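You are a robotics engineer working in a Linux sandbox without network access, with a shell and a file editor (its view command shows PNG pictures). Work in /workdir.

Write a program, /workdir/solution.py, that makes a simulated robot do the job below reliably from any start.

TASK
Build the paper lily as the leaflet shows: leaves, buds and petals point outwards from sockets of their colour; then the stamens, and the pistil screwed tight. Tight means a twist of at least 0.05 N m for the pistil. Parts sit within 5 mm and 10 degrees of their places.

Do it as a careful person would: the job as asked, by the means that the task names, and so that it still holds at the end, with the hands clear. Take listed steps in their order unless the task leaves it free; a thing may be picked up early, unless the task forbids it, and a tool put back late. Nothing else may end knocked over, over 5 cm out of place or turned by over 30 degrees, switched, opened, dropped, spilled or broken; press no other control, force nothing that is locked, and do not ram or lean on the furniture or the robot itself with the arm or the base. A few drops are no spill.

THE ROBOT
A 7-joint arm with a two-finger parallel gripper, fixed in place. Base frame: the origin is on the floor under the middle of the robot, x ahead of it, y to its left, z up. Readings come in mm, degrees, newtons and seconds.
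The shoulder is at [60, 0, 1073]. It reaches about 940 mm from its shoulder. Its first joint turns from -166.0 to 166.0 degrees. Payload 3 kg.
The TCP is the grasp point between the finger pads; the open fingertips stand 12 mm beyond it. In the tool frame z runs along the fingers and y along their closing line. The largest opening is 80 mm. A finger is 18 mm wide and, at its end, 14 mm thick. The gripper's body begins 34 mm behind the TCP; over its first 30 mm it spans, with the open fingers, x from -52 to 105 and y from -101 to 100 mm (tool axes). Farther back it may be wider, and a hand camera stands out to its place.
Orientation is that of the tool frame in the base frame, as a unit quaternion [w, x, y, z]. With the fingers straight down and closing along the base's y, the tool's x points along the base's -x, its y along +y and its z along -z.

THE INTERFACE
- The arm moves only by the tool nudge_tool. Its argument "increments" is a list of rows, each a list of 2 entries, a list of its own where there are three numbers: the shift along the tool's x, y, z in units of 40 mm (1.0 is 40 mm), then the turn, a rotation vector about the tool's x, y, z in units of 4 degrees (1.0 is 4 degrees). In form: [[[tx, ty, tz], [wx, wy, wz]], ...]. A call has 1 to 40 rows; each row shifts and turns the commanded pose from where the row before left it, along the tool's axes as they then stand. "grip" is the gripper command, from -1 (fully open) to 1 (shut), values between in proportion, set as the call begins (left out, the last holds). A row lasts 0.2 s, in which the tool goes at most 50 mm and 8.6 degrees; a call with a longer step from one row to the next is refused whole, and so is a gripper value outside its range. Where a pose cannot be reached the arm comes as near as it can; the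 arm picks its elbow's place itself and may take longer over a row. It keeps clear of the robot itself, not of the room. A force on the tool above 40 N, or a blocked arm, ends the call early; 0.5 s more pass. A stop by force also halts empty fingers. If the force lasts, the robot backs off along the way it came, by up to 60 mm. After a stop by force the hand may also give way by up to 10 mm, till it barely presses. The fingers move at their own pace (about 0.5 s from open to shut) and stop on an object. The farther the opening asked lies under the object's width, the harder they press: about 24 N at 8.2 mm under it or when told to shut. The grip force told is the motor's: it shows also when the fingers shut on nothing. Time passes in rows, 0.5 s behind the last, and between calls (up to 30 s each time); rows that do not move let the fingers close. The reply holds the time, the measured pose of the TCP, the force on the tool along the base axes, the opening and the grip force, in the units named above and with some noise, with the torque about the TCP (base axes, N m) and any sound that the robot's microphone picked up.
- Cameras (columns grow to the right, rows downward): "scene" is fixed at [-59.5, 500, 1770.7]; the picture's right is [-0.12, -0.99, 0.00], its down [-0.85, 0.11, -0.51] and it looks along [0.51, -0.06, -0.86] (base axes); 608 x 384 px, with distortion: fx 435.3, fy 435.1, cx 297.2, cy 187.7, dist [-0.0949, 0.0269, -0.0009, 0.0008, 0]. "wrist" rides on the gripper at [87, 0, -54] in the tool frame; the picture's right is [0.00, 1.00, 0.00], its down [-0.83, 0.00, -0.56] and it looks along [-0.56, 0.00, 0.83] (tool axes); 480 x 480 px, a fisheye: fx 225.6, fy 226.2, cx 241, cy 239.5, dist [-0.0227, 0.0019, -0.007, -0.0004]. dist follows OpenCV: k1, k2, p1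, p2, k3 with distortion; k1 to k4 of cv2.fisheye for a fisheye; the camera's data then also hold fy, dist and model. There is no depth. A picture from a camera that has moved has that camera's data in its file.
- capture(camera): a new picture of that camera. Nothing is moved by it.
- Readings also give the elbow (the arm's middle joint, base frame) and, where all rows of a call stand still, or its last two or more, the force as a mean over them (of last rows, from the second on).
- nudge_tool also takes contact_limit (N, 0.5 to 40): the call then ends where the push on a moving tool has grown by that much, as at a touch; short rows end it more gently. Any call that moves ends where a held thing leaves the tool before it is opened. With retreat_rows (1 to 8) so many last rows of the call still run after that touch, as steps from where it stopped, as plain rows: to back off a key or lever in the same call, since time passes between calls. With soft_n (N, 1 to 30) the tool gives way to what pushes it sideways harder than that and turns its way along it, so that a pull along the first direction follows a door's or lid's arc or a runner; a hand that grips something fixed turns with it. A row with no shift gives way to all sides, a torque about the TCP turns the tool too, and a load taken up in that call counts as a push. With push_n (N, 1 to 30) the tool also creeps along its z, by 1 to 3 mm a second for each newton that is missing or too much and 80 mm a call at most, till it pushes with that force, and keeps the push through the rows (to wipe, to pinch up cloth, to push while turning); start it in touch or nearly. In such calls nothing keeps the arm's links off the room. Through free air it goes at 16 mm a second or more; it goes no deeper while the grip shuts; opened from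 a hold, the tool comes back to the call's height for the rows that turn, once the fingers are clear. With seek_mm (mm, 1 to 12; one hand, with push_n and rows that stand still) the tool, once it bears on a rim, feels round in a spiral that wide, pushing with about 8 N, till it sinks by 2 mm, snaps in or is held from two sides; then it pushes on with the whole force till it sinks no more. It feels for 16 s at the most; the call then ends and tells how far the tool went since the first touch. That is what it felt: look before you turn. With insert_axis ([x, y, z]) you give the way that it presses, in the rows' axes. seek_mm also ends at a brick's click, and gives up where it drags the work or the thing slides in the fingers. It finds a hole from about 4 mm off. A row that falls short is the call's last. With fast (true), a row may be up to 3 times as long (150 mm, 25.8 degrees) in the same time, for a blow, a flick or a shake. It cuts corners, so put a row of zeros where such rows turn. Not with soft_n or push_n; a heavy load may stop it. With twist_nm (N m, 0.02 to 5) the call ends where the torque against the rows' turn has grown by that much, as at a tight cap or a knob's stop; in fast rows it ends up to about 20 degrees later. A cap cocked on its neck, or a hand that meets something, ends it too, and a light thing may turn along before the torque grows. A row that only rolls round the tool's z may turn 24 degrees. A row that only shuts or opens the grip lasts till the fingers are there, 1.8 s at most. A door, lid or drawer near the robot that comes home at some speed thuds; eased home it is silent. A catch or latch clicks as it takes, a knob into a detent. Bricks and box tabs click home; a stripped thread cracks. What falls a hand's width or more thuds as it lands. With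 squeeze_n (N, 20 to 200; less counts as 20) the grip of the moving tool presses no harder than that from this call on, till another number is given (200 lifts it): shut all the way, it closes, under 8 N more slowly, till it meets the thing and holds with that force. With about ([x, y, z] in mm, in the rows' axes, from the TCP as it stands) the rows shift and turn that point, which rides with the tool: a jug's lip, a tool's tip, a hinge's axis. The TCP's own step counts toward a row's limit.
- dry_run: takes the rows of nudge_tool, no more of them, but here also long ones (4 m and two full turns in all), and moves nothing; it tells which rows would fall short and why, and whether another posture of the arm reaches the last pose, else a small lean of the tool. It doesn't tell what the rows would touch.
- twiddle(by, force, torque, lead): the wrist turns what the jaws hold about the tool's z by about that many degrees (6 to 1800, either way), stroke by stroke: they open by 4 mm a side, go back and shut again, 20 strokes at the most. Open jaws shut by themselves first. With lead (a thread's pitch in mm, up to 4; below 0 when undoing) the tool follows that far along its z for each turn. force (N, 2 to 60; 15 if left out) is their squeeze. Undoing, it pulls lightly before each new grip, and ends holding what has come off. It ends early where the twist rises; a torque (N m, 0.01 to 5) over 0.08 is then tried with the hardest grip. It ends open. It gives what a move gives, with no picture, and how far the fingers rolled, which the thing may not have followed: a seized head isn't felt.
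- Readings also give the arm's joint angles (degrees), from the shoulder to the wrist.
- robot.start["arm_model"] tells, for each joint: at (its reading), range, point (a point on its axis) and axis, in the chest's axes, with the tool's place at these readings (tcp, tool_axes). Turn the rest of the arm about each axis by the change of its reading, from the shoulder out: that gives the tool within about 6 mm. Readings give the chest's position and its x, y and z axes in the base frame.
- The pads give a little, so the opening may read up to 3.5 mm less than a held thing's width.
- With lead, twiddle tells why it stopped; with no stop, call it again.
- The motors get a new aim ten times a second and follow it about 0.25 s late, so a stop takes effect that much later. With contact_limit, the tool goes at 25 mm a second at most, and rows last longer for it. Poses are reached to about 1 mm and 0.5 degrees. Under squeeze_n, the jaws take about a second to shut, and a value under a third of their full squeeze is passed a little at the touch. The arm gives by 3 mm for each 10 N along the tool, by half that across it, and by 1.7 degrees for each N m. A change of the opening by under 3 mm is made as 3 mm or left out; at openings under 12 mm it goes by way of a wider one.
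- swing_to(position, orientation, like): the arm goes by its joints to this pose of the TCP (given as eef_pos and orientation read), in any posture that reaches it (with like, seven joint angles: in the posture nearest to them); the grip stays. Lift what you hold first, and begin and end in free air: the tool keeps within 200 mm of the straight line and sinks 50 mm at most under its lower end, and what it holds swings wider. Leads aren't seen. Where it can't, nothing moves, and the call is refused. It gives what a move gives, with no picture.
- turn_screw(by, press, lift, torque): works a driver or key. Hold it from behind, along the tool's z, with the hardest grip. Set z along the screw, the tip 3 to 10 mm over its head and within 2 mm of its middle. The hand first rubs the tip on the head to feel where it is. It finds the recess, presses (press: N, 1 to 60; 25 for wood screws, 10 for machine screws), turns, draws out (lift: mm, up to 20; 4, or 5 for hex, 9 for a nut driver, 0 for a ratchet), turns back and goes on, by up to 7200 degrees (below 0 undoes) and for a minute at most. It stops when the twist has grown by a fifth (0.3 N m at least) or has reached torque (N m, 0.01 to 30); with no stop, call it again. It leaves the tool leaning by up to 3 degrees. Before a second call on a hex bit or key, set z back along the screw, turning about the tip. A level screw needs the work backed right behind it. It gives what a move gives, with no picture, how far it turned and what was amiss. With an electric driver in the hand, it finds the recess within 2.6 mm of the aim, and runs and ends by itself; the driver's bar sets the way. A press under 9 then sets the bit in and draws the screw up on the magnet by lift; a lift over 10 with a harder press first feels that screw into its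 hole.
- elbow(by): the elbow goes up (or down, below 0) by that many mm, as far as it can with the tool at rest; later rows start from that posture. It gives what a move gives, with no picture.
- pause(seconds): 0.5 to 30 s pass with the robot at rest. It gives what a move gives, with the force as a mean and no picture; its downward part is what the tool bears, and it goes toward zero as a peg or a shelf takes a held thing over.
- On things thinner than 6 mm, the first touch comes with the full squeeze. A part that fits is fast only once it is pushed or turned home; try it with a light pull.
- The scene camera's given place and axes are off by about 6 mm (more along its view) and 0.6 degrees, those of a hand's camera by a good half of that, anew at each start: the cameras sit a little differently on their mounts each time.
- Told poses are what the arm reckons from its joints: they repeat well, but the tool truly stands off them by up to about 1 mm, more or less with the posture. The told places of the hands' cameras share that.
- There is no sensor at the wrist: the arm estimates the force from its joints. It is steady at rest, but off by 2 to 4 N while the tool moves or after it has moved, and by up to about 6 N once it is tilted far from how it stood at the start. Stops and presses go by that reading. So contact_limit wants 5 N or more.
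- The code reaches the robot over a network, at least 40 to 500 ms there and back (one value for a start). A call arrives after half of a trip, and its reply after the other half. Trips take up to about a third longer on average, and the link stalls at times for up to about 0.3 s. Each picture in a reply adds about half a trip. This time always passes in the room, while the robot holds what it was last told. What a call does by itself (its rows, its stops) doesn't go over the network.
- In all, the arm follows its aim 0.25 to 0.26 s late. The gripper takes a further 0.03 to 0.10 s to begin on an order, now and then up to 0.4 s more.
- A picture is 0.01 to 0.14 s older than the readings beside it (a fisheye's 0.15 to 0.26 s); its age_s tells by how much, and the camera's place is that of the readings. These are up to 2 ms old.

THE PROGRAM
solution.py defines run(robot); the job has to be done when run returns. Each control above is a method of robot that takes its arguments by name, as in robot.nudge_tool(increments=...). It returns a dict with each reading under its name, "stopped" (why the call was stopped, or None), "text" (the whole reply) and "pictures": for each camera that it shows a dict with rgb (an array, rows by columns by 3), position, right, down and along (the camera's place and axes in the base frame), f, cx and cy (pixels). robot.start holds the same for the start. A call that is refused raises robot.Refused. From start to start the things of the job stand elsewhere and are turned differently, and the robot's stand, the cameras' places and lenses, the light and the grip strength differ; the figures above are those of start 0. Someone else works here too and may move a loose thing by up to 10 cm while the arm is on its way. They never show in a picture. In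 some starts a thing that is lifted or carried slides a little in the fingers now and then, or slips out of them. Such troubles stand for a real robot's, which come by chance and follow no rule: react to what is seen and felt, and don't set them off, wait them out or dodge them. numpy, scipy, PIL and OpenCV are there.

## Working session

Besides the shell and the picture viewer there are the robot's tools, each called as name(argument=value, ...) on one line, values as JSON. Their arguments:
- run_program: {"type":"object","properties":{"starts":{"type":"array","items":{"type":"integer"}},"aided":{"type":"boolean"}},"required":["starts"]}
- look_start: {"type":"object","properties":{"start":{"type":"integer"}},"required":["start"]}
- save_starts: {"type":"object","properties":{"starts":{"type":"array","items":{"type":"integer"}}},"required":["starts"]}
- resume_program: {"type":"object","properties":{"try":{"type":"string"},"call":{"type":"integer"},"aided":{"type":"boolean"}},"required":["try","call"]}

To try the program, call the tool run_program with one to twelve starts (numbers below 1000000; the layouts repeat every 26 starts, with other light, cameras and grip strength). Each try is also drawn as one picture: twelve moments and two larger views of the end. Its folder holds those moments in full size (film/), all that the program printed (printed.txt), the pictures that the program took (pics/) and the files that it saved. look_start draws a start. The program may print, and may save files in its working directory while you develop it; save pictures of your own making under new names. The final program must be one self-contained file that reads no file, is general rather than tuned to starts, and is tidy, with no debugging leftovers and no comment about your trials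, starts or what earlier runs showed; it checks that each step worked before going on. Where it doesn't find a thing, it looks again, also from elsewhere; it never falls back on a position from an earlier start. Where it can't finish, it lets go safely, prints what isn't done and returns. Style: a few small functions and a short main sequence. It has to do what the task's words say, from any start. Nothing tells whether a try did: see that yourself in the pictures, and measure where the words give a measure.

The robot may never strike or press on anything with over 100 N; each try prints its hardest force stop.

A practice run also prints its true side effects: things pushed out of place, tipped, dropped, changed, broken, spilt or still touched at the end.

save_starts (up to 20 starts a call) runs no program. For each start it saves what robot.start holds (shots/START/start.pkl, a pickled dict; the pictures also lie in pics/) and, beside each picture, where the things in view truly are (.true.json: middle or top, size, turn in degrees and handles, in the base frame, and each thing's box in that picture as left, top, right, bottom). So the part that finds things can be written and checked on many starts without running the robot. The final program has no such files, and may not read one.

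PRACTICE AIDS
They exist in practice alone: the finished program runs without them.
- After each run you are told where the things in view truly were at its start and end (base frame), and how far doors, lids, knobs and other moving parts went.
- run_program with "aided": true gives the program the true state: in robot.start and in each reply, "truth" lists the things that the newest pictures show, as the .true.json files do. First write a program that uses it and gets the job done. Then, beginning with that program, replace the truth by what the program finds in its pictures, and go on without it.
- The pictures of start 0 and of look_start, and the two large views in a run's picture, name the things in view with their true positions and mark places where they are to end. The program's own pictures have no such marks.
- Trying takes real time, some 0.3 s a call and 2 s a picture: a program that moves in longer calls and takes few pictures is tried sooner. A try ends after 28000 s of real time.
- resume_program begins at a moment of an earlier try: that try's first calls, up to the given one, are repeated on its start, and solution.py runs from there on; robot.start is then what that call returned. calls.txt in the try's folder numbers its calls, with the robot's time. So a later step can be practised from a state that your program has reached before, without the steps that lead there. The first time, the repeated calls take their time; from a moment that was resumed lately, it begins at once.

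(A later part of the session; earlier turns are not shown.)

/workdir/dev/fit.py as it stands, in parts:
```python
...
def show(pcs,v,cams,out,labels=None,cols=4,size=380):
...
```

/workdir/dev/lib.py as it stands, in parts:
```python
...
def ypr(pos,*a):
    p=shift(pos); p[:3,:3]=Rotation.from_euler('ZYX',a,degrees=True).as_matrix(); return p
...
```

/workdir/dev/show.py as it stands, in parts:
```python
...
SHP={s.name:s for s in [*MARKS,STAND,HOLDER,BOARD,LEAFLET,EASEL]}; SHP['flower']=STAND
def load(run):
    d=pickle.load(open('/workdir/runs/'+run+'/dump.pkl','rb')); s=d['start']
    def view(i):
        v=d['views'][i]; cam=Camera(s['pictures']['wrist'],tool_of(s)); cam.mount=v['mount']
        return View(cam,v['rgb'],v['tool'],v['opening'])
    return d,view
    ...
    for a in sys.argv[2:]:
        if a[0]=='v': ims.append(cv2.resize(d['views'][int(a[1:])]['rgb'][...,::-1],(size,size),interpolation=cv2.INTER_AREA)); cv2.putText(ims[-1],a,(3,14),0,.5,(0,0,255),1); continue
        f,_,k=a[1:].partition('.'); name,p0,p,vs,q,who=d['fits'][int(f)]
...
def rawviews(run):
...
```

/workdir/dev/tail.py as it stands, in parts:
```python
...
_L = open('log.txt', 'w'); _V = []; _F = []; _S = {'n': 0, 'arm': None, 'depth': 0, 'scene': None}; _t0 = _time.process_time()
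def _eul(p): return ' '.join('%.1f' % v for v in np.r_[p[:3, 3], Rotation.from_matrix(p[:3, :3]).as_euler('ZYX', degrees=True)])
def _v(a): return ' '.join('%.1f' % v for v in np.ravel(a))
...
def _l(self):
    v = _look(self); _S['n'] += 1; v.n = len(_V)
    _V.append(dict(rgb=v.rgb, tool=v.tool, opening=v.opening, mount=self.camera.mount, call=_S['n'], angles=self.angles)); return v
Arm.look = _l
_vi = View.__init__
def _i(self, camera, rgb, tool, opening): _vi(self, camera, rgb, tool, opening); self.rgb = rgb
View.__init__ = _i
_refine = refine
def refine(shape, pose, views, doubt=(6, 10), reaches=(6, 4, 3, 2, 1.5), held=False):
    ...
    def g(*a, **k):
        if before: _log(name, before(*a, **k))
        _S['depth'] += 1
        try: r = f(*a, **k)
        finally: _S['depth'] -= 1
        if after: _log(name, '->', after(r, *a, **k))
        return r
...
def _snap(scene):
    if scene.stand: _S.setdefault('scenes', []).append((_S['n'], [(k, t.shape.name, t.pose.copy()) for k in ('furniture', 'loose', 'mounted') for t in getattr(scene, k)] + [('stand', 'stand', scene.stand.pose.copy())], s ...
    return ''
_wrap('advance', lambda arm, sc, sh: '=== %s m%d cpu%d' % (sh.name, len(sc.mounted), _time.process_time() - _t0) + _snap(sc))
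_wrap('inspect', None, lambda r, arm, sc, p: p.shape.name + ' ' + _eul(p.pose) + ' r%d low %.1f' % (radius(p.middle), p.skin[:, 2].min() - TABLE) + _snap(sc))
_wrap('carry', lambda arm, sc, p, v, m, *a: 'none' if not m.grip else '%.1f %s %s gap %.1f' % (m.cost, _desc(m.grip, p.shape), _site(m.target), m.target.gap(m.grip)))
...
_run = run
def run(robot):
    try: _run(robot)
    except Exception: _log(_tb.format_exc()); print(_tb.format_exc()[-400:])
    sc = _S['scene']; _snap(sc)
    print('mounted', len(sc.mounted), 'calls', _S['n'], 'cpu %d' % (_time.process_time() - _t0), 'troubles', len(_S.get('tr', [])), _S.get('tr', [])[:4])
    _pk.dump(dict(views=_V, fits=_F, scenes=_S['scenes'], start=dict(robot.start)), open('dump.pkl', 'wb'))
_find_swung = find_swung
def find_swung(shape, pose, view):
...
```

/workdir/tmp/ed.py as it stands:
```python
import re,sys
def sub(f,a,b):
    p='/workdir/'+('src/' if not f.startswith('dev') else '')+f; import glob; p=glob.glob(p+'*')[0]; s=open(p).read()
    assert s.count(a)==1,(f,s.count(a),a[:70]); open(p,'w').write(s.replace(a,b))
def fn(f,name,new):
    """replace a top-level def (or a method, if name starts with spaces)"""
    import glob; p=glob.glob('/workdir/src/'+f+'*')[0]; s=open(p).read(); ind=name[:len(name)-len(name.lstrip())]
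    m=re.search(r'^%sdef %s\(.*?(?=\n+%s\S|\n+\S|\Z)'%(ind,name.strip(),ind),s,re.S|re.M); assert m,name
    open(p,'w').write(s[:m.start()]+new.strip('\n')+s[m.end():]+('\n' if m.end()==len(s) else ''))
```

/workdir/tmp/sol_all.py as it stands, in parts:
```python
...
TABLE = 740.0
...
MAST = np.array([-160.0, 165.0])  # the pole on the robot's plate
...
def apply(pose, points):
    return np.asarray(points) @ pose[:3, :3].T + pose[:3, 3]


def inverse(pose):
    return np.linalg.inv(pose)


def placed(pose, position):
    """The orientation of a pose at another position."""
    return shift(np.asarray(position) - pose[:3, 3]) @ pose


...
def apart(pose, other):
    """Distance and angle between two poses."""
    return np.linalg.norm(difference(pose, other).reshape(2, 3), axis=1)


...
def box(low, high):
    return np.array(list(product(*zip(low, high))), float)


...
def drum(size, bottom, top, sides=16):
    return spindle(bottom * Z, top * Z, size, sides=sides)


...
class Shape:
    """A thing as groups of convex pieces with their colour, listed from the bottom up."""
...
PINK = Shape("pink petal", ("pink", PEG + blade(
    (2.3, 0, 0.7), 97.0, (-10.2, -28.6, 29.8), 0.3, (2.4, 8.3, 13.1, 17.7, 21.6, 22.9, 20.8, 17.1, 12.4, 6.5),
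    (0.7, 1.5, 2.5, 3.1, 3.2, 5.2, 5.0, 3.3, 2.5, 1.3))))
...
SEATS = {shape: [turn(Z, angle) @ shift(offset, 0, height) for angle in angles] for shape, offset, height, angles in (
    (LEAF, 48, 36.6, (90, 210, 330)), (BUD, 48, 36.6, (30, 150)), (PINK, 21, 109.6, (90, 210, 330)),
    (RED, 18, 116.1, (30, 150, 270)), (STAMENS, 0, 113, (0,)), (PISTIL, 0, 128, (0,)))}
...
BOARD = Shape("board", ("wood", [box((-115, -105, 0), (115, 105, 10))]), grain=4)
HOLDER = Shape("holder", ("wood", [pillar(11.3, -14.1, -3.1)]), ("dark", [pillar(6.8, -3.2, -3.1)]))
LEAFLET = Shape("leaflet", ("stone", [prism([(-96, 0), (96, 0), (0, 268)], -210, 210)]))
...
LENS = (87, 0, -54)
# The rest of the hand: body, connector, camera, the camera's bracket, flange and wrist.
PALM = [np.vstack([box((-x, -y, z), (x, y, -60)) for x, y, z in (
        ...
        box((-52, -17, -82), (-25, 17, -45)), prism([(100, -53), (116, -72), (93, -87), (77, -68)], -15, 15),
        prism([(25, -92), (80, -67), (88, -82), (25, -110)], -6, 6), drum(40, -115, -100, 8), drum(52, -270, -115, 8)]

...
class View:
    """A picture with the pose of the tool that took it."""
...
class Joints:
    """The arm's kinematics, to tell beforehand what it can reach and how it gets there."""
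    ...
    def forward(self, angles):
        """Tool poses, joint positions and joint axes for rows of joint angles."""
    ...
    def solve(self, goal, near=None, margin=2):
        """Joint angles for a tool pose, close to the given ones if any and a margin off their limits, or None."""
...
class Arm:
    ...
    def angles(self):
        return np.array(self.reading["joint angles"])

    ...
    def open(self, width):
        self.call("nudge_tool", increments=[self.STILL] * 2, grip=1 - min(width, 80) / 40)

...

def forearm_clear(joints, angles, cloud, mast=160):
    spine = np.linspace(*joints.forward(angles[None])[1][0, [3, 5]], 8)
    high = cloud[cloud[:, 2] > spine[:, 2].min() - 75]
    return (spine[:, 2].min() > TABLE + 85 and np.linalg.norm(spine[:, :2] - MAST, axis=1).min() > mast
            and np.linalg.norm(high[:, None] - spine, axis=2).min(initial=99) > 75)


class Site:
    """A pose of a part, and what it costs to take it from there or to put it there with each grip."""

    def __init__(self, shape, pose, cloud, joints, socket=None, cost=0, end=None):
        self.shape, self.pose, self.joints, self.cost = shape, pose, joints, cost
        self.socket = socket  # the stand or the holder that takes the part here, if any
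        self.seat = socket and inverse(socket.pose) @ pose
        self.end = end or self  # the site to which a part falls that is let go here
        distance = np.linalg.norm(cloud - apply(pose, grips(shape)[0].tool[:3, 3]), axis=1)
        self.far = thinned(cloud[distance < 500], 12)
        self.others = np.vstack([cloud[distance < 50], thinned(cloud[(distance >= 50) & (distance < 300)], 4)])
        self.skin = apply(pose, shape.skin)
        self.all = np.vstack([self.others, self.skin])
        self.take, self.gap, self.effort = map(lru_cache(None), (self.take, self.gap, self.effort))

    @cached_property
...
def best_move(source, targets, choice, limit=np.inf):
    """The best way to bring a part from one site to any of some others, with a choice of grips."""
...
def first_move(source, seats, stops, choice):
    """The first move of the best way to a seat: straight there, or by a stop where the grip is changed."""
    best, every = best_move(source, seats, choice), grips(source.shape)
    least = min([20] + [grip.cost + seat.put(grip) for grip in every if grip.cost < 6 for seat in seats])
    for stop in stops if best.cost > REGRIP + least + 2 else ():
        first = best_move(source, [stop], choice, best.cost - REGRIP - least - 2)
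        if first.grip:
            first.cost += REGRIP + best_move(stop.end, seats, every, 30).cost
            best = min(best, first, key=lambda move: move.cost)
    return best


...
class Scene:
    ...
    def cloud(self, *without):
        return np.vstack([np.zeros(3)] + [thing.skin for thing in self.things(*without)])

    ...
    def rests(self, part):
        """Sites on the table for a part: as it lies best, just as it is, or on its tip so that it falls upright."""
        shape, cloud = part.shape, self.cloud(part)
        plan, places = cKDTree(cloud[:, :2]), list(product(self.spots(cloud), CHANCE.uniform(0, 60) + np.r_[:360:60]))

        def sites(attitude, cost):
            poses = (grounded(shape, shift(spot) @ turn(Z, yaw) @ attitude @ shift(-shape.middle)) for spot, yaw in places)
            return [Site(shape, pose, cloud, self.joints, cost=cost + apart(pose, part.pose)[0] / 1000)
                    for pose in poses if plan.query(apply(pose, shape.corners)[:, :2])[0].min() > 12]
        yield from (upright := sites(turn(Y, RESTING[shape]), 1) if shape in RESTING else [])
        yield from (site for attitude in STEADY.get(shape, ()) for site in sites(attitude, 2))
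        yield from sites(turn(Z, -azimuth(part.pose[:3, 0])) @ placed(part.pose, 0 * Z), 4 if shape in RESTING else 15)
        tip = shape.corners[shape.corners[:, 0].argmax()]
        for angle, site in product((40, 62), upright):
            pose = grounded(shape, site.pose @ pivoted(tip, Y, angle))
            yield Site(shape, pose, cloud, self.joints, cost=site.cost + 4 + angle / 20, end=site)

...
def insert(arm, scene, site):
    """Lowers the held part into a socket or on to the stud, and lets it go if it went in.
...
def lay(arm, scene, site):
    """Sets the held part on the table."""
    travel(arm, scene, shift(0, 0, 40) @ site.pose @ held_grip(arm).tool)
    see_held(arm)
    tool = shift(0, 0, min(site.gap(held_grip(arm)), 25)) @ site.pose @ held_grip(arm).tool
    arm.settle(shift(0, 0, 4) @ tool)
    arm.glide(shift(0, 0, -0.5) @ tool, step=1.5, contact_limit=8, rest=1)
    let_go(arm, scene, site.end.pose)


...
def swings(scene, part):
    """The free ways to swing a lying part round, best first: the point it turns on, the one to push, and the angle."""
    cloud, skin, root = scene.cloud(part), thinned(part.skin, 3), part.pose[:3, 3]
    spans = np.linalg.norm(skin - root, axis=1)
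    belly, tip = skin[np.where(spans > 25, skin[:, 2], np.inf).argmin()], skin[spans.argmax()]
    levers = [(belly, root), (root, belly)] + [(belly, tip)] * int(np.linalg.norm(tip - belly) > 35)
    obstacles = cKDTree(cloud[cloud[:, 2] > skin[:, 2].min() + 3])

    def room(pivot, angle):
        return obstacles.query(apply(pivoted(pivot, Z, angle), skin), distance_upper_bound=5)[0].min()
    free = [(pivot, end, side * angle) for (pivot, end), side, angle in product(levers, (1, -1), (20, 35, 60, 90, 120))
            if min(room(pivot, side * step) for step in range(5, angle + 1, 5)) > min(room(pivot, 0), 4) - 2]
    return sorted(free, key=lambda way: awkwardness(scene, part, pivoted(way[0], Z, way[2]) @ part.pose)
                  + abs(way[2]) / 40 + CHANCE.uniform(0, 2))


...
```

View /workdir/tmp/a.png

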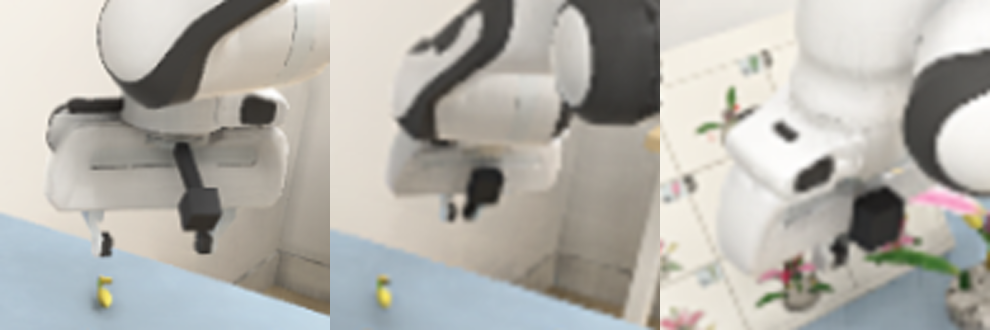

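```bash
cd /workdir; cat > tmp/t1.py <<'EOF'
import sys; sys.path.insert(0,'dev')
from show import *
view=rawviews('043_start107'); p0=ypr((614.6,282,849.2),-44.5,3,0); sk=apply(p0,PINK.skin)
s=pickle.load(open('/workdir/runs/043_start89/dump.pkl','rb'))['start']; J=Joints(s)
print(J.points.round(),J.axes.round(2),J.tool[:3,3].round(),sep='\n')
for i in (206,208,210,211,212):
    t=view(i).tool; a=J.solve(t); _,P,A=J.forward(a[None]); P=P[0]; A=A[0]
    l=(sk-P[5])@np.c_[A[4],-A[5],np.cross(A[4],-A[5])]; k=np.linalg.norm(l-(0,85,0),axis=1).argmin()
    print(i,a.round(),'along, side, other',l[k].round(),'j6',P[5].round())
EOF
./py tmp/t1.py
```

```text
[[  60.    0. 1073.]
 [  60.    0. 1073.]
 [  -7.  -23. 1381.]
 [  69.    4. 1400.]
 [ 401.  123. 1226.]
 [ 401.  123. 1226.]
 [ 484.  153. 1120.]]
[[ 0.    0.    1.  ]
 [-0.33  0.95  0.  ]
 [-0.21 -0.07  0.97]
 [-0.34  0.94 -0.  ]
 [ 0.74  0.26 -0.62]
 [-0.34  0.94 -0.  ]
 [ 0.    0.   -1.  ]]
[ 484.  153. 1019.]
206 [  18.   50.    0.   81.   -3.   34. -174.] along, side, other [109. -24. 110.] j6 [ 670.  193. 1023.]
208 [  18.   73.   -1.   44.  -15.   66. -151.] along, side, other [ 13. -55. 128.] j6 [735. 211. 994.]
210 [ 13.  51.   0.  77. -42.  62.  -7.] along, side, other [ 108. -136.   47.] j6 [ 694.  144. 1030.]
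211 [ 13.  56.  -0.  75. -43.  59.  -4.] along, side, other [  83. -113.   11.] j6 [694. 140. 984.]
212 [ 13.  59.  -0.  74. -43.  59.  -4.] along, side, other [  72. -103.    3.] j6 [695. 143. 967.]
```

```bash
cd /workdir; cat >> tmp/t1.py <<'EOF'
print()
t=view(212).tool
for el in (0,-15,15):
    a=J.solve(t); a[2]+=el; a=J.solve(t,a); _,P,A=J.forward(a[None]); P=P[0]; A=A[0]
    l=(sk-P[5])@np.c_[A[4],A[5],np.cross(A[4],A[5])]
    print(a.round(),[(y,int(np.hypot(l[:,0],l[:,2])[abs(l[:,1]-y)<8].min(initial=999))) for y in range(60,170,15)])
import json; print(json.load(open('/workdir/runs/043_start107/pics/1073_wrist.json')).keys())
EOF
./py tmp/t1.py | tail -4; python3 -c "
import cv2,glob,numpy as np
ims=[cv2.imread(f) for f in sorted(glob.glob('runs/043_start90/film/*'))]
cv2.imwrite('tmp/a.png',np.vstack([np.hstack([ims[i][:250,150:483] for i in r]) for r in ((3,4,5),(7,8,9))]))"
```

```text
[ 13.  59.  -0.  74. -43.  59.  -4.] [(60, 999), (75, 999), (90, 999), (105, 56), (120, 43), (135, 34), (150, 33), (165, 33)]
[ 17.  59.  -6.  75. -38.  57.  -6.] [(60, 999), (75, 999), (90, 999), (105, 51), (120, 38), (135, 31), (150, 29), (165, 29)]
[  9.  59.   6.  74. -49.  61.  -2.] [(60, 999), (75, 999), (90, 999), (105, 62), (120, 48), (135, 40), (150, 39), (165, 39)]
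dict_keys(['position', 'right', 'down', 'along', 'f', 'cx', 'cy', 'fy', 'dist', 'model', 'age_s'])
```

View /workdir/tmp/a.png

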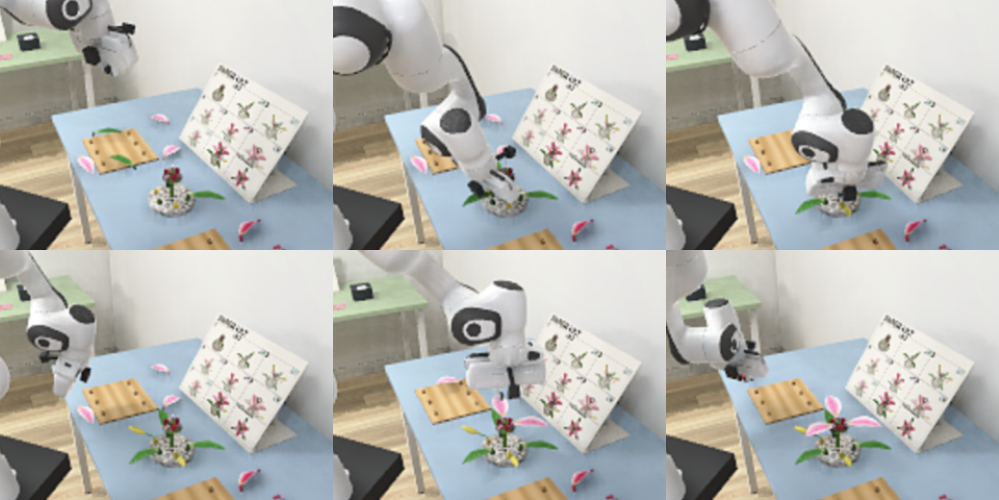

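```bash
cd /workdir; cat > tmp/e.py <<'EOF'
from ed import *
fn('p4','forearm_clear','''
def forearm_clear(joints, angles, cloud, mast=160):
    """Whether the forearm, and its plate that stands out beside the wrist, keep off the table and a cloud of points."""
    _, (points,), (axes,) = joints.forward(angles[None])
    spine = np.linspace(points[3], [points[5], points[5] + 85 * axes[5]], 8).reshape(-1, 3)
    high = cloud[cloud[:, 2] > spine[:, 2].min() - 75]
    return (spine[:, 2].min() > TABLE + 80 and np.linalg.norm(spine[:, :2] - MAST, axis=1).min() > mast
            and np.linalg.norm(high[:, None] - spine, axis=2).min(initial=99) > 75)
''')
sub('p1','''# The rest of the hand: body, connector, camera, the camera's bracket, flange and wrist.''','''# The rest of the hand: body, connector, camera, the camera's bracket, the flange's plug and buttons, and wrist.''')
sub('p1',''' drum(40, -115, -100, 8), drum(52, -270, -115, 8)]''','''
        box((-32, -103, -148), (32, 103, -100)), drum(52, -270, -100, 8)]''')
sub('p1','''HOLDER = Shape(''','''BOARD.skin *= (1.013, 1.013, 1)  # a margin for the fingers
HOLDER = Shape(''')
sub('p4','''class Site:''','''def remembered(method):
    """Makes a site work out each answer for a grip only once."""
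    def ask(site, grip):
        if (method, grip) not in site.answers:
            site.answers[method, grip] = method(site, grip)
        return site.answers[method, grip]
    return ask


class Site:''')
sub('p4','''        self.end = end or self  # the site to which a part falls that is let go here
''','''        self.fall = fall  # the site to which a part falls that is let go here, if any
''')
sub('p4','cost=0, end=None)','cost=0, fall=None)')
sub('p4','''        self.take, self.gap, self.effort = map(lru_cache(None), (self.take, self.gap, self.effort))
''','''        self.answers = {}
''')
for n in ('effort','take','gap'): sub('p4','    def %s(self, grip):'%n,'    @remembered\n    def %s(self, grip):'%n)
sub('p4','best_move(stop.end,','best_move(stop.fall or stop,')
sub('p5','end=site)','fall=site)')
sub('p6','site.end.pose','(site.fall or site).pose')
sub('p6','CHANCE.uniform(0, 2))','CHANCE.uniform(0, 2 + len(part.barred)))')
# dev: dump without pictures, written as the run goes
sub('dev/tail.py','dict(rgb=v.rgb, tool=','dict(tool=')
sub('dev/tail.py',"""_vi = View.__init__
def _i(self, camera, rgb, tool, opening): _vi(self, camera, rgb, tool, opening); self.rgb = rgb
View.__init__ = _i
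""","")
sub('dev/tail.py',"""scene.top))
    return ''""","""scene.top))
    if len(_S.get('scenes', [])) % 5 == 1: _dump()
    return ''
def _dump(): _pk.dump(dict(views=_V, fits=_F, scenes=_S['scenes'], start=_S['start']), open('dump.pkl', 'wb'))""")
sub('dev/tail.py',"    try: _run(robot)\n","    _S['start'] = dict(robot.start)\n    try: _run(robot)\n")
sub('dev/tail.py',"""    _pk.dump(dict(views=_V, fits=_F, scenes=_S['scenes'], start=dict(robot.start)), open('dump.pkl', 'wb'))
""","    _dump()\n")
sub('dev/tail.py',"'troubles', len(_S.get('tr', [])), _S.get('tr', [])[:4])","'MB', _rss(), 'troubles', len(_S.get('tr', [])))")
sub('dev/tail.py',"def _eul(p)","def _rss(): import resource; return resource.getrusage(resource.RUSAGE_SELF).ru_maxrss // 1024\ndef _eul(p)")
sub('dev/tail.py',"'=== %s m%d cpu%d' % (sh.name, len(sc.mounted), _time.process_time() - _t0)","'=== %s m%d cpu%d %dMB' % (sh.name, len(sc.mounted), _time.process_time() - _t0, _rss())")
sub('dev/show.py',"""    def view(i):
        v=d['views'][i]; cam=""","""    files=sorted(glob.glob('/workdir/runs/%s/pics/*_wrist.png'%run),key=lambda p:int(os.path.basename(p).split('_')[0]))[1:]
    def view(i):
        v=d['views'][i]; v['rgb']=v['rgb'] if 'rgb' in v else cv2.imread(files[i])[...,::-1].copy(); cam=""")
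sub('dev/show.py',"if a[0]=='v': ims","if a[0]=='v': view(int(a[1:])); ims")
EOF
cd tmp && python3 e.py; cd ..; ./mk; W=100 ./sm 043_start105 715 1010 "find_again|search" | grep -v swing | tail -42
```

```text
2010 solution.py
c809 @bud 269 364 776 -147 3.2 -0.6 r385 low 22
c809 pink m5 cpu131
c816 f173 find_again pink v 163 164 q 0.87 (0.87 0.87) d -1.2 -0.6 0.8 0.4 -0.3 0.2
c816 @pink 420 563 754 -114 20 0.2 r624 low 0
c816 carry 5.4 r0l0i stand(291 401 848 153 0 0) gap 6.8
c830 held-plan -0.4 -0.1 -0.4 0.9 -0.3 -0.6
c830 lay table1(-61 662 754 133 20 0)
c838 let_go off 0.3 0 0.5 0.1 0 -0.2
c840 pink m5 cpu133
c846 f178 find_again pink v 168 169 q 0.76 (0.24 0.76) d -5.2 -3.9 -1.2 25 -28 2.7
c846 @pink -66 658 752 123 17 -40 r706 low -1.0
c846 carry 16 r26l0i holde(-10 588 761 -131 0 0) gap 1.4
c864 held-plan -0.3 -0.1 -0.2 -0.1 -1.2 0
c864 insert holde(-10 588 761 -131 0 0) gap 3.7
c879 let_go off -0.3 -0.9 4.6 -0.4 -0.2 0
c881 pink m5 cpu136
c887 f187 find_again pink v 176 177 q 0.76 (0.76 0.86) d -0.1 0.8 0.3 0.9 -2.8 0.2
c887 @pink -12 589 764 -131 2.6 1.5 r567 low 10
c887 carry 3.5 r0l12i stand(291 401 848 153 0 0) gap 5.8
c900 held-plan 0.2 0 -0.4 -0.3 -4.4 0.2
c900 insert stand(291 401 848 153 0 0) gap 6.1
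c926 let_go off 0.4 -0.3 5.7 0.1 0.2 0
c928 pink m5 cpu138
c934 f202 find_again pink v 186 187 q 0.73 (0.73 0.75) d 0.1 0.6 0.1 -2.3 -3.1 -0.1
c934 f203 search pink v 186 187 q 0.60 d 46 -23 -13 -12 -0.7 151
c934 @pink 291 401 848 153 3.8 0.6 r463 low 94
c934 pink m6 cpu139
c941 f205 find_again pink v 188 189 q 0.92 (0.92 0.92) d 0.3 -1.3 0.1 -0.6 -0.1 -0.4
c941 @pink 14 816 754 -51 14 0.1 r782 low 0
c941 carry 3.8 r0l24i stand(328 403 848 33 0 0) gap 5.1
c955 held-plan -0.2 0 -0.5 0.1 -2.0 0
c955 insert stand(328 403 848 33 0 0) gap 5.6
c967 let_go off 0.9 0 5.2 0.1 -0.1 0.1
c969 pink m6 cpu140
c975 f214 find_again pink v 195 196 q 0.68 (0.68 0.81) d 0.3 0.9 0.3 -1.8 4.3 -0.5
c975 f215 search pink v 195 196 q 0.81 d -42 -28 -10 -2.9 7.8 33
c975 @pink 328 403 849 32 4.5 0.8 r524 low 94
c975 pink m7 cpu140
c985 f216 find_again pink v 197 198 q 03 (0.03 06) d 0.2 -0.8 -0.2 1.4 -2.3 -1.6
c985 f217 search pink v 197 198 q 0.21 d 59 -51 5.9 -45 -165 -11
c991 f218 find_again pink v 197 198 199 200 q 03 (0.03 0.12) d -3.0 0.6 -0.4 5.3 -3.4 -0.3
c991 f219 search pink v 197 198 199 200 q 0.18 d 68 -51 -3.1 -40 -157 9.1
```

run_program(starts=[105,107,108,109,110,112])

```text
start 105: the program ran to its end; ended at 2479 s after 1368 calls; force stops 0; side effects: none; picture: runs/044_start105/film.png
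truly, at the start (base frame, mm): flower stand middle [311.0, 391.0, 809.0], turned 63.0 degrees; paper leaf middle [3.0, 668.0, 749.0], turned -52.0 degrees; paper leaf middle [296.0, 847.0, 745.0], turned -45.0 degrees; paper leaf middle [316.0, 637.0, 745.0], turned -48.0 degrees; paper bud middle [639.0, -37.0, 747.0], turned 32.0 degrees; paper bud middle [554.0, 64.0, 750.0], turned -91.0 degrees; pink petal middle [43.0, 782.0, 749.0], turned -51.0 degrees; pink petal middle [166.0, 477.0, 749.0], turned 85.0 degrees; pink petal middle [402.0, 522.0, 745.0], turned -115.0 degrees; red petal middle [528.0, 396.0, 746.0], turned 41.0 degrees; red petal middle [583.0, 270.0, 773.0], turned 44.0 degrees; red petal middle [635.0, 217.0, 773.0], turned 44.0 degrees; stamen ring middle [776.0, 281.0, 766.0], turned 142.0 degrees; pistil middle [462.0, 173.0, 783.0], turned -136.0 degrees; peg board middle [505.0, 194.0, 750.0], turned -46.0 degrees
truly, at the end (base frame, mm): flower stand middle [310.0, 391.0, 809.0], turned 64.0 degrees; paper leaf middle [220.0, 435.0, 780.0], turned 154.0 degrees; paper leaf middle [317.0, 290.0, 780.0], turned -86.0 degrees; paper leaf middle [394.0, 447.0, 780.0], turned 34.0 degrees; paper bud middle [237.0, 342.0, 786.0], turned -146.0 degrees; paper bud middle [304.0, 479.0, 786.0], turned 94.0 degrees; pink petal middle [366.0, 428.0, 852.0], turned 34.0 degrees; pink petal middle [315.0, 324.0, 852.0], turned -86.0 degrees; pink petal middle [250.0, 421.0, 852.0], turned 154.0 degrees; red petal middle [366.0, 363.0, 865.0], turned -26.0 degrees; red petal middle [306.0, 453.0, 865.0], turned 94.0 degrees; red petal middle [258.0, 356.0, 865.0], turned -146.0 degrees; stamen ring middle [310.0, 391.0, 879.0], turned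 117.0 degrees; pistil middle [310.0, 391.0, 902.0], turned -131.0 degrees; peg board middle [98.0, 599.0, 750.0], turned -42.0 degrees; leaflet middle [564.0, 643.0, 873.0], turned -49.0 degrees
mounted 13 calls 1368 cpu 136 MB 289 troubles 6

start 107: the program ran to its end; ended at 2239 s after 1301 calls; force stops 0; side effects: none; picture: runs/044_start107/film.png
truly, at the start (base frame, mm): flower stand middle [600.0, 297.0, 809.0], turned -134.0 degrees; paper leaf middle [596.0, 608.0, 745.0], turned 116.0 degrees; paper leaf middle [138.0, 490.0, 745.0], turned -62.0 degrees; paper leaf middle [284.0, 390.0, 749.0], turned 62.0 degrees; paper bud middle [693.0, 161.0, 750.0], turned 153.0 degrees; paper bud middle [787.0, -138.0, 750.0], turned -71.0 degrees; pink petal middle [629.0, 444.0, 745.0], turned -21.0 degrees; pink petal middle [408.0, 330.0, 745.0], turned -175.0 degrees; pink petal middle [519.0, 540.0, 745.0], turned -166.0 degrees; red petal middle [489.0, 201.0, 746.0], turned 81.0 degrees; red petal middle [881.0, 187.0, 746.0], turned -11.0 degrees; red petal middle [914.0, -71.0, 746.0], turned 3.0 degrees; stamen ring middle [757.0, 355.0, 766.0], turned 40.0 degrees; pistil middle [695.0, -17.0, 783.0], turned -130.0 degrees; peg board middle [298.0, 500.0, 750.0], turned -42.0 degrees
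truly, at the end (base frame, mm): flower stand middle [600.0, 297.0, 809.0], turned -135.0 degrees; paper leaf middle [625.0, 394.0, 780.0], turned 75.0 degrees; paper leaf middle [671.0, 226.0, 780.0], turned -45.0 degrees; paper leaf middle [502.0, 270.0, 780.0], turned -165.0 degrees; paper bud middle [577.0, 211.0, 786.0], turned -105.0 degrees; paper bud middle [685.0, 320.0, 786.0], turned 15.0 degrees; pink petal middle [617.0, 362.0, 852.0], turned 75.0 degrees; pink petal middle [647.0, 249.0, 852.0], turned -45.0 degrees; pink petal middle [535.0, 279.0, 852.0], turned -165.0 degrees; red petal middle [660.0, 313.0, 865.0], turned 15.0 degrees; red petal middle [584.0, 236.0, 865.0], turned -105.0 degrees; red petal middle [555.0, 341.0, 866.0], turned 135.0 degrees; stamen ring middle [600.0, 297.0, 879.0], turned 44.0 degrees; pistil middle [600.0, 297.0, 902.0], turned 130.0 degrees; leaflet middle [875.0, 466.0, 873.0], turned -47.0 degrees; peg board middle [297.0, 500.0, 750.0], turned -42.0 degrees
mounted 13 calls 1301 cpu 114 MB 291 troubles 3

start 108: the program ran to its end; ended at 2250 s after 1464 calls; force stops 0; side effects: none; picture: runs/044_start108/film.png
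truly, at the start (base frame, mm): flower stand middle [635.0, 343.0, 809.0], turned 117.0 degrees; paper leaf middle [255.0, 707.0, 745.0], turned 133.0 degrees; paper leaf middle [306.0, 296.0, 745.0], turned 129.0 degrees; paper leaf middle [527.0, 497.0, 745.0], turned -149.0 degrees; paper bud middle [660.0, 235.0, 747.0], turned -79.0 degrees; paper bud middle [588.0, 18.0, 747.0], turned -46.0 degrees; pink petal middle [494.0, 298.0, 745.0], turned -42.0 degrees; pink petal middle [496.0, 572.0, 745.0], turned 55.0 degrees; pink petal middle [469.0, 188.0, 745.0], turned -129.0 degrees; red petal middle [566.0, 150.0, 746.0], turned -53.0 degrees; red petal middle [829.0, 269.0, 746.0], turned 62.0 degrees; red petal middle [854.0, -3.0, 751.0], turned 177.0 degrees; stamen ring middle [817.0, -143.0, 766.0], turned 125.0 degrees; pistil middle [700.0, 14.0, 783.0], turned -135.0 degrees; peg board middle [742.0, 35.0, 750.0], turned -45.0 degrees
truly, at the end (base frame, mm): flower stand middle [635.0, 342.0, 809.0], turned 118.0 degrees; paper leaf middle [638.0, 443.0, 780.0], turned 88.0 degrees; paper leaf middle [546.0, 295.0, 780.0], turned -152.0 degrees; paper leaf middle [720.0, 289.0, 780.0], turned -32.0 degrees; paper bud middle [560.0, 389.0, 786.0], turned 148.0 degrees; paper bud middle [631.0, 254.0, 786.0], turned -92.0 degrees; pink petal middle [692.0, 306.0, 852.0], turned -32.0 degrees; pink petal middle [637.0, 409.0, 852.0], turned 88.0 degrees; pink petal middle [575.0, 311.0, 852.0], turned -152.0 degrees; red petal middle [690.0, 371.0, 865.0], turned 28.0 degrees; red petal middle [633.0, 279.0, 865.0], turned -92.0 degrees; red petal middle [582.0, 375.0, 865.0], turned 148.0 degrees; stamen ring middle [634.0, 342.0, 879.0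], turned -64.0 degrees; pistil middle [635.0, 342.0, 902.0], turned 99.0 degrees; leaflet middle [812.0, 549.0, 873.0], turned -46.0 degrees; peg board middle [318.0, 459.0, 750.0], turned -45.0 degrees
mounted 13 calls 1464 cpu 156 MB 287 troubles 7

start 109: the program ran to its end; ended at 2257 s after 1278 calls; force stops 0; side effects: none; picture: runs/044_start109/film.png
truly, at the start (base frame, mm): flower stand middle [542.0, 289.0, 809.0], turned -114.0 degrees; paper leaf middle [305.0, 261.0, 745.0], turned -49.0 degrees; paper leaf middle [416.0, 184.0, 745.0], turned -137.0 degrees; paper leaf middle [130.0, 596.0, 745.0], turned 17.0 degrees; paper bud middle [489.0, 72.0, 747.0], turned -82.0 degrees; paper bud middle [859.0, -21.0, 747.0], turned 90.0 degrees; pink petal middle [320.0, 687.0, 745.0], turned -169.0 degrees; pink petal middle [442.0, 405.0, 745.0], turned 23.0 degrees; pink petal middle [124.0, 417.0, 752.0], turned 81.0 degrees; red petal middle [469.0, 92.0, 746.0], turned -104.0 degrees; red petal middle [768.0, -148.0, 746.0], turned 174.0 degrees; red petal middle [660.0, 184.0, 746.0], turned -34.0 degrees; stamen ring middle [726.0, 8.0, 775.0], turned 92.0 degrees; pistil middle [629.0, 14.0, 783.0], turned -135.0 degrees; peg board middle [672.0, 35.0, 750.0], turned -45.0 degrees
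truly, at the end (base frame, mm): flower stand middle [540.0, 290.0, 809.0], turned -114.0 degrees; paper leaf middle [459.0, 230.0, 780.0], turned -144.0 degrees; paper leaf middle [529.0, 390.0, 780.0], turned 96.0 degrees; paper leaf middle [632.0, 249.0, 780.0], turned -24.0 degrees; paper bud middle [611.0, 342.0, 786.0], turned 36.0 degrees; paper bud middle [550.0, 202.0, 786.0], turned -84.0 degrees; pink petal middle [486.0, 250.0, 852.0], turned -144.0 degrees; pink petal middle [533.0, 356.0, 852.0], turned 96.0 degrees; pink petal middle [602.0, 263.0, 852.0], turned -24.0 degrees; red petal middle [548.0, 227.0, 866.0], turned -84.0 degrees; red petal middle [590.0, 327.0, 866.0], turned 36.0 degrees; red petal middle [483.0, 315.0, 865.0], turned 156.0 degrees; stamen ring middle [540.0, 290.0, 879.0], turned -55.0 degrees; pistil middle [540.0, 290.0, 902.0], turned 47.0 degrees; leaflet middle [816.0, 422.0, 873.0], turned -37.0 degrees; peg board middle [247.0, 459.0, 750.0], turned -45.0 degrees
mounted 13 calls 1278 cpu 134 MB 289 troubles 3

start 110: the program ran to its end; ended at 1947 s after 1166 calls; force stops 0; side effects: none; picture: runs/044_start110/film.png
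truly, at the start (base frame, mm): flower stand middle [497.0, 340.0, 809.0], turned -147.0 degrees; paper leaf middle [179.0, 350.0, 749.0], turned 108.0 degrees; paper leaf middle [405.0, 251.0, 745.0], turned -48.0 degrees; paper leaf middle [147.0, 585.0, 745.0], turned 61.0 degrees; paper bud middle [548.0, 198.0, 747.0], turned 21.0 degrees; paper bud middle [738.0, -77.0, 750.0], turned -53.0 degrees; pink petal middle [330.0, 741.0, 745.0], turned 131.0 degrees; pink petal middle [386.0, 640.0, 745.0], turned -121.0 degrees; pink petal middle [411.0, 554.0, 745.0], turned 49.0 degrees; red petal middle [681.0, 323.0, 746.0], turned -137.0 degrees; red petal middle [848.0, 124.0, 746.0], turned 12.0 degrees; red petal middle [765.0, 30.0, 773.0], turned 44.0 degrees; stamen ring middle [510.0, 34.0, 775.0], turned 7.0 degrees; pistil middle [591.0, -13.0, 783.0], turned -136.0 degrees; peg board middle [247.0, 460.0, 750.0], turned -45.0 degrees
truly, at the end (base frame, mm): flower stand middle [497.0, 340.0, 809.0], turned -148.0 degrees; paper leaf middle [551.0, 255.0, 780.0], turned -58.0 degrees; paper leaf middle [543.0, 429.0, 780.0], turned 62.0 degrees; paper leaf middle [396.0, 336.0, 780.0], turned -178.0 degrees; paper bud middle [585.0, 344.0, 786.0], turned 2.0 degrees; paper bud middle [456.0, 261.0, 786.0], turned -118.0 degrees; pink petal middle [533.0, 283.0, 852.0], turned -58.0 degrees; pink petal middle [528.0, 400.0, 852.0], turned 62.0 degrees; pink petal middle [430.0, 337.0, 852.0], turned -178.0 degrees; red petal middle [559.0, 343.0, 865.0], turned 2.0 degrees; red petal middle [468.0, 284.0, 865.0], turned -118.0 degrees; red petal middle [463.0, 393.0, 865.0], turned 122.0 degrees; stamen ring middle [497.0, 340.0, 879.0], turned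 -34.0 degrees; pistil middle [497.0, 340.0, 902.0], turned 171.0 degrees; leaflet middle [777.0, 489.0, 873.0], turned -43.0 degrees; peg board middle [247.0, 460.0, 750.0], turned -45.0 degrees
mounted 13 calls 1166 cpu 118 MB 289 troubles 1

start 112: the program ran to its end; ended at 3451 s after 1779 calls; force stops 0; side effects: none; picture: runs/044_start112/film.png
truly, at the start (base frame, mm): flower stand middle [438.0, 368.0, 809.0], turned -45.0 degrees; paper leaf middle [164.0, 403.0, 754.0], turned 98.0 degrees; paper leaf middle [365.0, 271.0, 745.0], turned -67.0 degrees; paper leaf middle [255.0, 555.0, 749.0], turned 144.0 degrees; paper bud middle [792.0, 31.0, 747.0], turned -91.0 degrees; paper bud middle [574.0, -71.0, 749.0], turned 49.0 degrees; pink petal middle [34.0, 663.0, 749.0], turned -15.0 degrees; pink petal middle [330.0, 648.0, 745.0], turned -13.0 degrees; pink petal middle [393.0, 512.0, 745.0], turned -163.0 degrees; red petal middle [752.0, 253.0, 746.0], turned 28.0 degrees; red petal middle [439.0, 79.0, 746.0], turned 93.0 degrees; red petal middle [585.0, 331.0, 746.0], turned -139.0 degrees; stamen ring middle [804.0, 173.0, 766.0], turned -127.0 degrees; pistil middle [559.0, 85.0, 783.0], turned -135.0 degrees; leaflet middle [622.0, 617.0, 873.0], turned -38.0 degrees; peg board middle [137.0, 559.0, 750.0], turned -39.0 degrees
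truly, at the end (base frame, mm): flower stand middle [439.0, 365.0, 809.0], turned -44.0 degrees; paper leaf middle [509.0, 437.0, 780.0], turned 46.0 degrees; paper leaf middle [341.0, 390.0, 780.0], turned 166.0 degrees; paper leaf middle [466.0, 268.0, 780.0], turned -74.0 degrees; paper bud middle [414.0, 450.0, 786.0], turned 106.0 degrees; paper bud middle [524.0, 343.0, 786.0], turned -14.0 degrees; pink petal middle [457.0, 300.0, 852.0], turned -74.0 degrees; pink petal middle [373.0, 381.0, 852.0], turned 166.0 degrees; pink petal middle [485.0, 413.0, 852.0], turned 46.0 degrees; red petal middle [421.0, 425.0, 865.0], turned 106.0 degrees; red petal middle [395.0, 320.0, 865.0], turned -134.0 degrees; red petal middle [499.0, 349.0, 865.0], turned -14.0 degrees; stamen ring middle [439.0, 365.0, 879.0], turned -55.0 degrees; pistil middle [439.0, 365.0, 902.0], turned 101.0 degrees; leaflet middle [622.0, 617.0, 873.0], turned -38.0 degrees; peg board middle [137.0, 559.0, 750.0], turned -40.0 degrees
mounted 13 calls 1779 cpu 209 MB 292 troubles 3
```

```bash
cd /workdir; cat > tr <<'EOF'
#!/bin/bash
for r in runs/$1_start*; do echo -n "${r#runs/} moves $(grep -c ' carry ' $r/log.txt): "; grep -E "TROUBLE|REVIEW.*-0|board_stayed -> False|Traceback" $r/log.txt | sed 's/  */ /g; s/TROUBLE //; s/the //g; s/ petal//; s/ out of fingers//; s/is not where it was/gone/' | cut -c1-90 | grep -v "found no way" | tr '\n' ';'; echo; done
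EOF
chmod +x tr; ./tr 044; grep twiddle runs/044_start110/log.txt | cut -c1-330; W=90 ./lg 044_start112 0 2000 "carry|===|stroke -> .* exp" | sed 's/ petal//; s/\([0-9]\)\.[0-9]/\1/g; s/advance === //; s/ cpu.*//; s/(.*) gap.*//; s/ at .*//' | awk '{printf "%s;", $0}' | cut -c1-2600
```

```text
044_start105 moves 25: c290 fingers missed leaf;c326 fingers missed leaf;c388 leaf gone;c1184 stopped in row 2: held thing left tool; commanded pose is now measured one;c1185 stamen ring slipped;c1227 stamen ring gone;
044_start107 moves 23: c160 leaf slipped;
044_start108 moves 36: c442 fingers meet something on way to bud;c469 fingers meet something on way to bud;c505 fingers meet something on way to bud;c549 fingers meet something on way to bud;c581 fingers meet something on way to bud;c1204 red sits badly in fingers;c1211 red slipped;
044_start109 moves 24: c630 pink gone;
044_start110 moves 21: c990 board_stayed -> False [0.75 0.5 ];c993 red sticks in its holder;
044_start112 moves 28: c381 leaf gone;c607 bud gone;c1467 stand gone;
c1148      twiddle {'by': 720} op 24.8 g0 F -1.7 -1.7 0.7 (None, '496.9 340.2 936.6', 'clock: 1869.8\neef_pos: [496.9, 340.2, 936.6]\norientation: [0.001, -0.326, 0.946, 0.004]\ncontact_force: [-1.7, -1.7, 0.7]\nmean force: [-1.65, -1.83, 0.59]\nft_torque: [0.21, -0.08, 0.01]\nopening: 24.8\ngripper_force: 0.0\njoint angles: [31
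c1149      twiddle {'by': 720} op 24.8 g0 F 0.0 0.4 0.8 ('the twist at the wrist rose to the torque asked for', '496.4 339.4 936.2', 'clock: 1903.8\neef_pos: [496.4, 339.4, 936.2]\norientation: [0.003, -0.639, 0.769, 0.003]\ncontact_force: [0.0, 0.4, 0.8]\nmean force: [0.02, 0.28, 0.82]\nft_torque: [0.02, -0.1, 0.04]\nopening: 2
c1150      twiddle {'by': 720} op 24.8 g0 F 0.4 0.1 0.9 ('the twist at the wrist rose to the torque asked for', '496.3 339.3 936.3', 'clock: 1914.7\neef_pos: [496.3, 339.3, 936.3]\norientation: [0.004, -0.598, 0.802, 0.003]\ncontact_force: [0.4, 0.1, 0.9]\nmean force: [0.42, 0.05, 0.87]\nft_torque: [0.04, -0.03, 0.19]\nopening: 
c54 carry 1 r0l0i table1;c92 leaf m0;c108 carry 28 r-75l6i table7;c131 leaf m0;c138 carry 28 r-180l0i table8;c160 leaf m0;c174 carry 11 r35l12i stand;c234 leaf m0;c241 leaf m1;c250 carry 10 r26l18i stand;c281 leaf m1;c287 leaf m2;c294 carry 8 r-26l12i stand;c323 leaf m2;c335 carry 22 r-60l0i table7;c357 leaf m2;c396 leaf m2;c409 carry 22 r-40l0i holde;c440 leaf m2;c446 carry 5 r0l18i stand;c537 leaf m2;c544 bud m3;c551 carry 14 r100l15i stand;c580 bud m3;c621 bud m3;c631 carry 15 r-80l15i stand;c656 bud m3;c663 carry 15 r-90l15i stand;c720 bud m3;c727 carry 5 r0l30i stand;c908 bud m3;c914 bud m4;c921 carry 15 r-80l15i stand;c954 bud m4;c960 carry 5 r0l30i stand;c1002 bud m4;c1009 pink m5;c1016 carry 3 r0l12i stand;c1043 pink m5;c1049 pink m6;c1056 carry 18 r-26l0i holde;c1086 pink m6;c1092 carry 4 r-0l6o stand;c1188 pink m6;c1194 pink m7;c1201 carry 3 r0l18i stand;c1235 pink m7;c1242 red m8;c1250 carry 14 r26l0o holde;c1281 red m8;c1288 carry 0 r-0l0o stand;c1361 red m8;c1367 red m9;c1375 carry 16 r26l0o holde;c1408 red m9;c1418 carry 0 r-0l0o stand;c1491 red m9;c1498 carry 14 r26l0i holde;c1539 red m9;c1545 carry 0 r0l0i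 stand;c1590 red m9;c1596 red m10;c1603 carry 0 r0l0i stand;c1659 red m10;c1665 stamen ring m11;c1672 carry 0 r-0l0o stand;c1702 stamen ring m11;c1708 pistil m12;c1718 carry 0 r-0l0o stand;c1747 pistil m12;
```

```bash
cd /workdir; W=105 ./lg 044_start112 727 908 "fit_held|cl[0-9]|let_go|insert|locate_seat stand" | sed 's/ petal//; s/ -0\.0/ 0/g; s/ 0\.0/ 0/g; s/ stopped in row/ row/; s/fit_held bud //; s/locate_seat stand/LS/; s/ ([0-9. ]*)//' | head -50
```

```text
c741 f203 v 158 q 0.85 d -0.4 -0.1 0.2 0 -0.5 0.3
c741 insert stand(425.9 414.5 776.4 105.3 0 -0.1) gap 4.7
c745 f204 v 159 q 0.87 d -0.2 -0.1 0.2 0 -0.9 0.3
c748 f206 LS v 159 160 q 0.50 d 0 0 0.2 0 0 -0.1
c751 cl9 op 8.0 g22 F -1.4 0 1.8 row 11
c753 f207 v 161 q 00 d 0 0 0 0 0 0
c758 f208 v 162 q 0.86 d -0.2 -0.1 0.3 0 -0.5 0.2
c763 f210 LS v 162 163 q 0.50 d 0 -0.1 0.3 0 0 0
c770 f211 v 164 q 00 d 0 0 0 0 0 0
c775 f212 v 165 q 0.87 d -0.3 -0.1 0.2 0 -0.5 0.3
c779 f214 LS v 165 166 q 0.47 d 0 0.1 0.2 0 0 0
c782 cl9 op 8.0 g22 F -0.6 -0.4 1.3 row 11
c784 f215 v 167 q 00 d 0 0 0 0 0 0
c789 f216 v 168 q 0.88 d -0.2 -0.1 0.1 0 -0.5 0.3
c794 f218 LS v 168 169 q 0.51 d 0 -0.1 0.3 0 0 -0.1
c796 cl9 op 8.0 g22 F -1.6 1.3 1.8 row 11
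c798 f219 v 170 q 00 d 0 0 0 0 0 0
c803 f220 v 171 q 0.89 d -0.3 -0.1 0.1 0 -0.3 0.2
c808 f222 LS v 171 172 q 0.49 d 0.1 0.1 0.2 0 0 0
c810 cl9 op 8.0 g22 F -1.3 0.1 0.6 row 11
c812 f223 v 173 q 00 d 0 0 0 0 0 0
c817 f224 v 174 q 0.90 d -0.2 -0.1 0.2 0 -0.7 0.2
c822 f226 LS v 174 175 q 0.51 d 0.1 0.2 0.2 0 0 0
c828 f227 v 176 q 00 d 0 0 0 0 0 0
c833 f228 v 177 q 0.86 d -0.3 -0.1 0.1 0 -0.5 0.3
c838 f230 LS v 177 178 q 0.48 d -0.1 0.2 0.1 0 0 0
c841 cl9 op 8.0 g22 F -3.9 1.4 2.3 row 10
c843 f231 v 179 q 00 d 0 0 0 0 0 0
c848 f232 v 180 q 0.87 d -0.2 -0.1 0.2 0 -0.9 0.3
c851 f234 LS v 180 181 q 0.50 d 0.1 0.1 0.3 0 0 0
c855 cl9 op 8.0 g22 F 0.7 0 1.4 row 10
c857 f235 v 182 q 00 d 0 0 0 0 0 0
c862 f236 v 183 q 0.86 d -0.4 -0.1 0.2 0 -0.4 0.2
c866 f238 LS v 183 184 q 0.49 d -0.1 -0.1 0.3 0 0 0
c870 f239 v 185 q 00 d 0 0 0 0 0 0
c875 f240 v 186 q 0.86 d -0.3 -0.1 0.2 0 -0.9 0.3
c875 insert stand(485.0 356.0 776.5 -14.7 -0.1 0) gap 4.0
c879 f241 v 187 q 0.85 d -0.2 -0.1 0 0 -0.1 0.3
c883 f243 LS v 187 188 q 0.53 d -0.2 0.1 0.4 0 0 -0.1
c889 f244 v 189 q 00 d 0 0 0 0 0 0
c894 f245 v 190 q 0.83 d -0.3 -0.1 0 0 -0.1 0.2
c899 f247 LS v 190 191 q 0.47 d 0 0.1 0.2 0 0 0
c905 f248 v 192 q 00 d 0 0 0 0 0 0
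c906 let_go off 0.8 0.2 3.7 0.2 -0.1 -0.1
```

```bash
cd /workdir; cat > dev/ins.py <<'EOF'
from show import *
def tries(run):
    d,view=load(run); F=d['fits']; out=[]
    for f in range(3,len(F)-1):
        if F[f][5]=='locate_seat' and F[f][0]!='flower' and F[f+1][5]=='fit_held':
            sh=SHP[F[f+1][0]]; T=d['views'][F[f+1][3][0]]['tool']; h=[g for g in F[:f] if g[5]=='fit_held'][-1]
            held=inverse(d['views'][h[3][0]]['tool'])@h[2]; p=T@held
            if F[f][0]=='holder': seat=placed(p,F[f][2][:3,3])
            else: seat=min((F[f][2]@s for k in SEATS for s in SEATS[k]),key=lambda s:apart(s,p)[0]+20*(abs(s[2,3]+8-p[2,3])>25))
            out.append((d['views'][F[f+1][3][0]]['call'],sh.name,F[f][0],apply(inverse(seat),p[:3,3]),F[f+1][4],seat,held))
    return out
if __name__=='__main__':
    for c,n,w,o,q,seat,held in tries(sys.argv[1]):
        if int(sys.argv[2])<=c<=int(sys.argv[3]): print(c,n[:4],w[:1],o.round(1),'q%.1f'%q,seat[:2,3].round(1))
EOF
./py dev/ins.py 044_start112 440 1370
```

```text
475 leaf s [ 0.8 -0.3  5.2] q0.0 [451.  321.3]
488 leaf s [0.6 0.1 9.2] q0.0 [450.8 321.3]
504 leaf s [1.2 0.2 9.4] q0.0 [451.  321.2]
520 leaf s [ 0.9 -0.9  4.5] q0.0 [451.  321.4]
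534 leaf s [ 1.  -0.9  4.8] q0.0 [451.1 321.3]
577 bud s [-0.   0.1  5.3] q0.6 [425.  355.2]
693 bud s [-0.2 -0.6 10.8] q0.8 [433.9 384.9]
704 bud s [ 0.4 -3.1  8.6] q0.8 [433.4 384.8]
717 bud s [-0.2  3.1  5.3] q0.8 [433.6 385.1]
753 bud s [ 0.9 -0.2  8.8] q0.0 [426.2 414.2]
770 bud s [ 0.9 -0.2  5.2] q0.0 [426.2 414.1]
784 bud s [ 0.8 -0.1  8.7] q0.0 [426.1 413.5]
798 bud s [ 0.5 -0.2  8.5] q0.0 [426.2 413.5]
812 bud s [ 0.9 -0.2  8.8] q0.0 [426.1 413.4]
828 bud s [0.9 0.3 5.4] q0.0 [426.2 413.4]
843 bud s [-0.1 -0.7  9.8] q0.0 [426.  412.7]
857 bud s [0.3 0.9 9.2] q0.0 [425.9 412.7]
870 bud s [1.  0.4 5.6] q0.0 [425.8 412.5]
889 bud s [0.4 0.4 5.2] q0.0 [485.4 353.2]
905 bud s [1. 0. 5.] q0.0 [485.2 353.3]
951 bud s [0.2 0.1 4.8] q0.7 [433.6 382.4]
986 bud s [0.5 0.3 5.1] q0.0 [425.6 411.6]
999 bud s [0.7 0.2 5.2] q0.0 [425.7 411.6]
1040 pink s [-0.2  0.1  6.2] q0.9 [418.  370.4]
1083 pink h [ 0.1 -0.1  3.6] q0.6 [178.5 609. ]
1118 pink s [-0.5 -0.   8.2] q0.4 [453.3 380.4]
1133 pink s [-0.1 -0.2  8.4] q0.4 [452.8 380.6]
1146 pink s [0.4 0.2 8.8] q0.5 [452.9 380.5]
1161 pink s [-0.2  0.   8.4] q0.5 [453.2 380.6]
1173 pink s [ 0.1 -0.4  7.7] q0.5 [452.8 380.2]
1185 pink s [-1.   0.   5.5] q0.5 [453.3 380.4]
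1232 pink s [-0.3  0.2  5.5] q0.9 [444.4 344.6]
1278 red  h [ 0.1 -0.3  5.7] q0.5 [593.9 205.2]
1316 red  s [ 0.2 -0.1 12.7] q0.4 [458.2 360.4]
1331 red  s [-1.4 -0.1 10.7] q0.4 [458.6 360.3]
1345 red  s [ 0.7 -0.  12.3] q0.3 [459.2 360.1]
1358 red  s [-3.   0.2  5.5] q0.4 [458.8 359.8]
```

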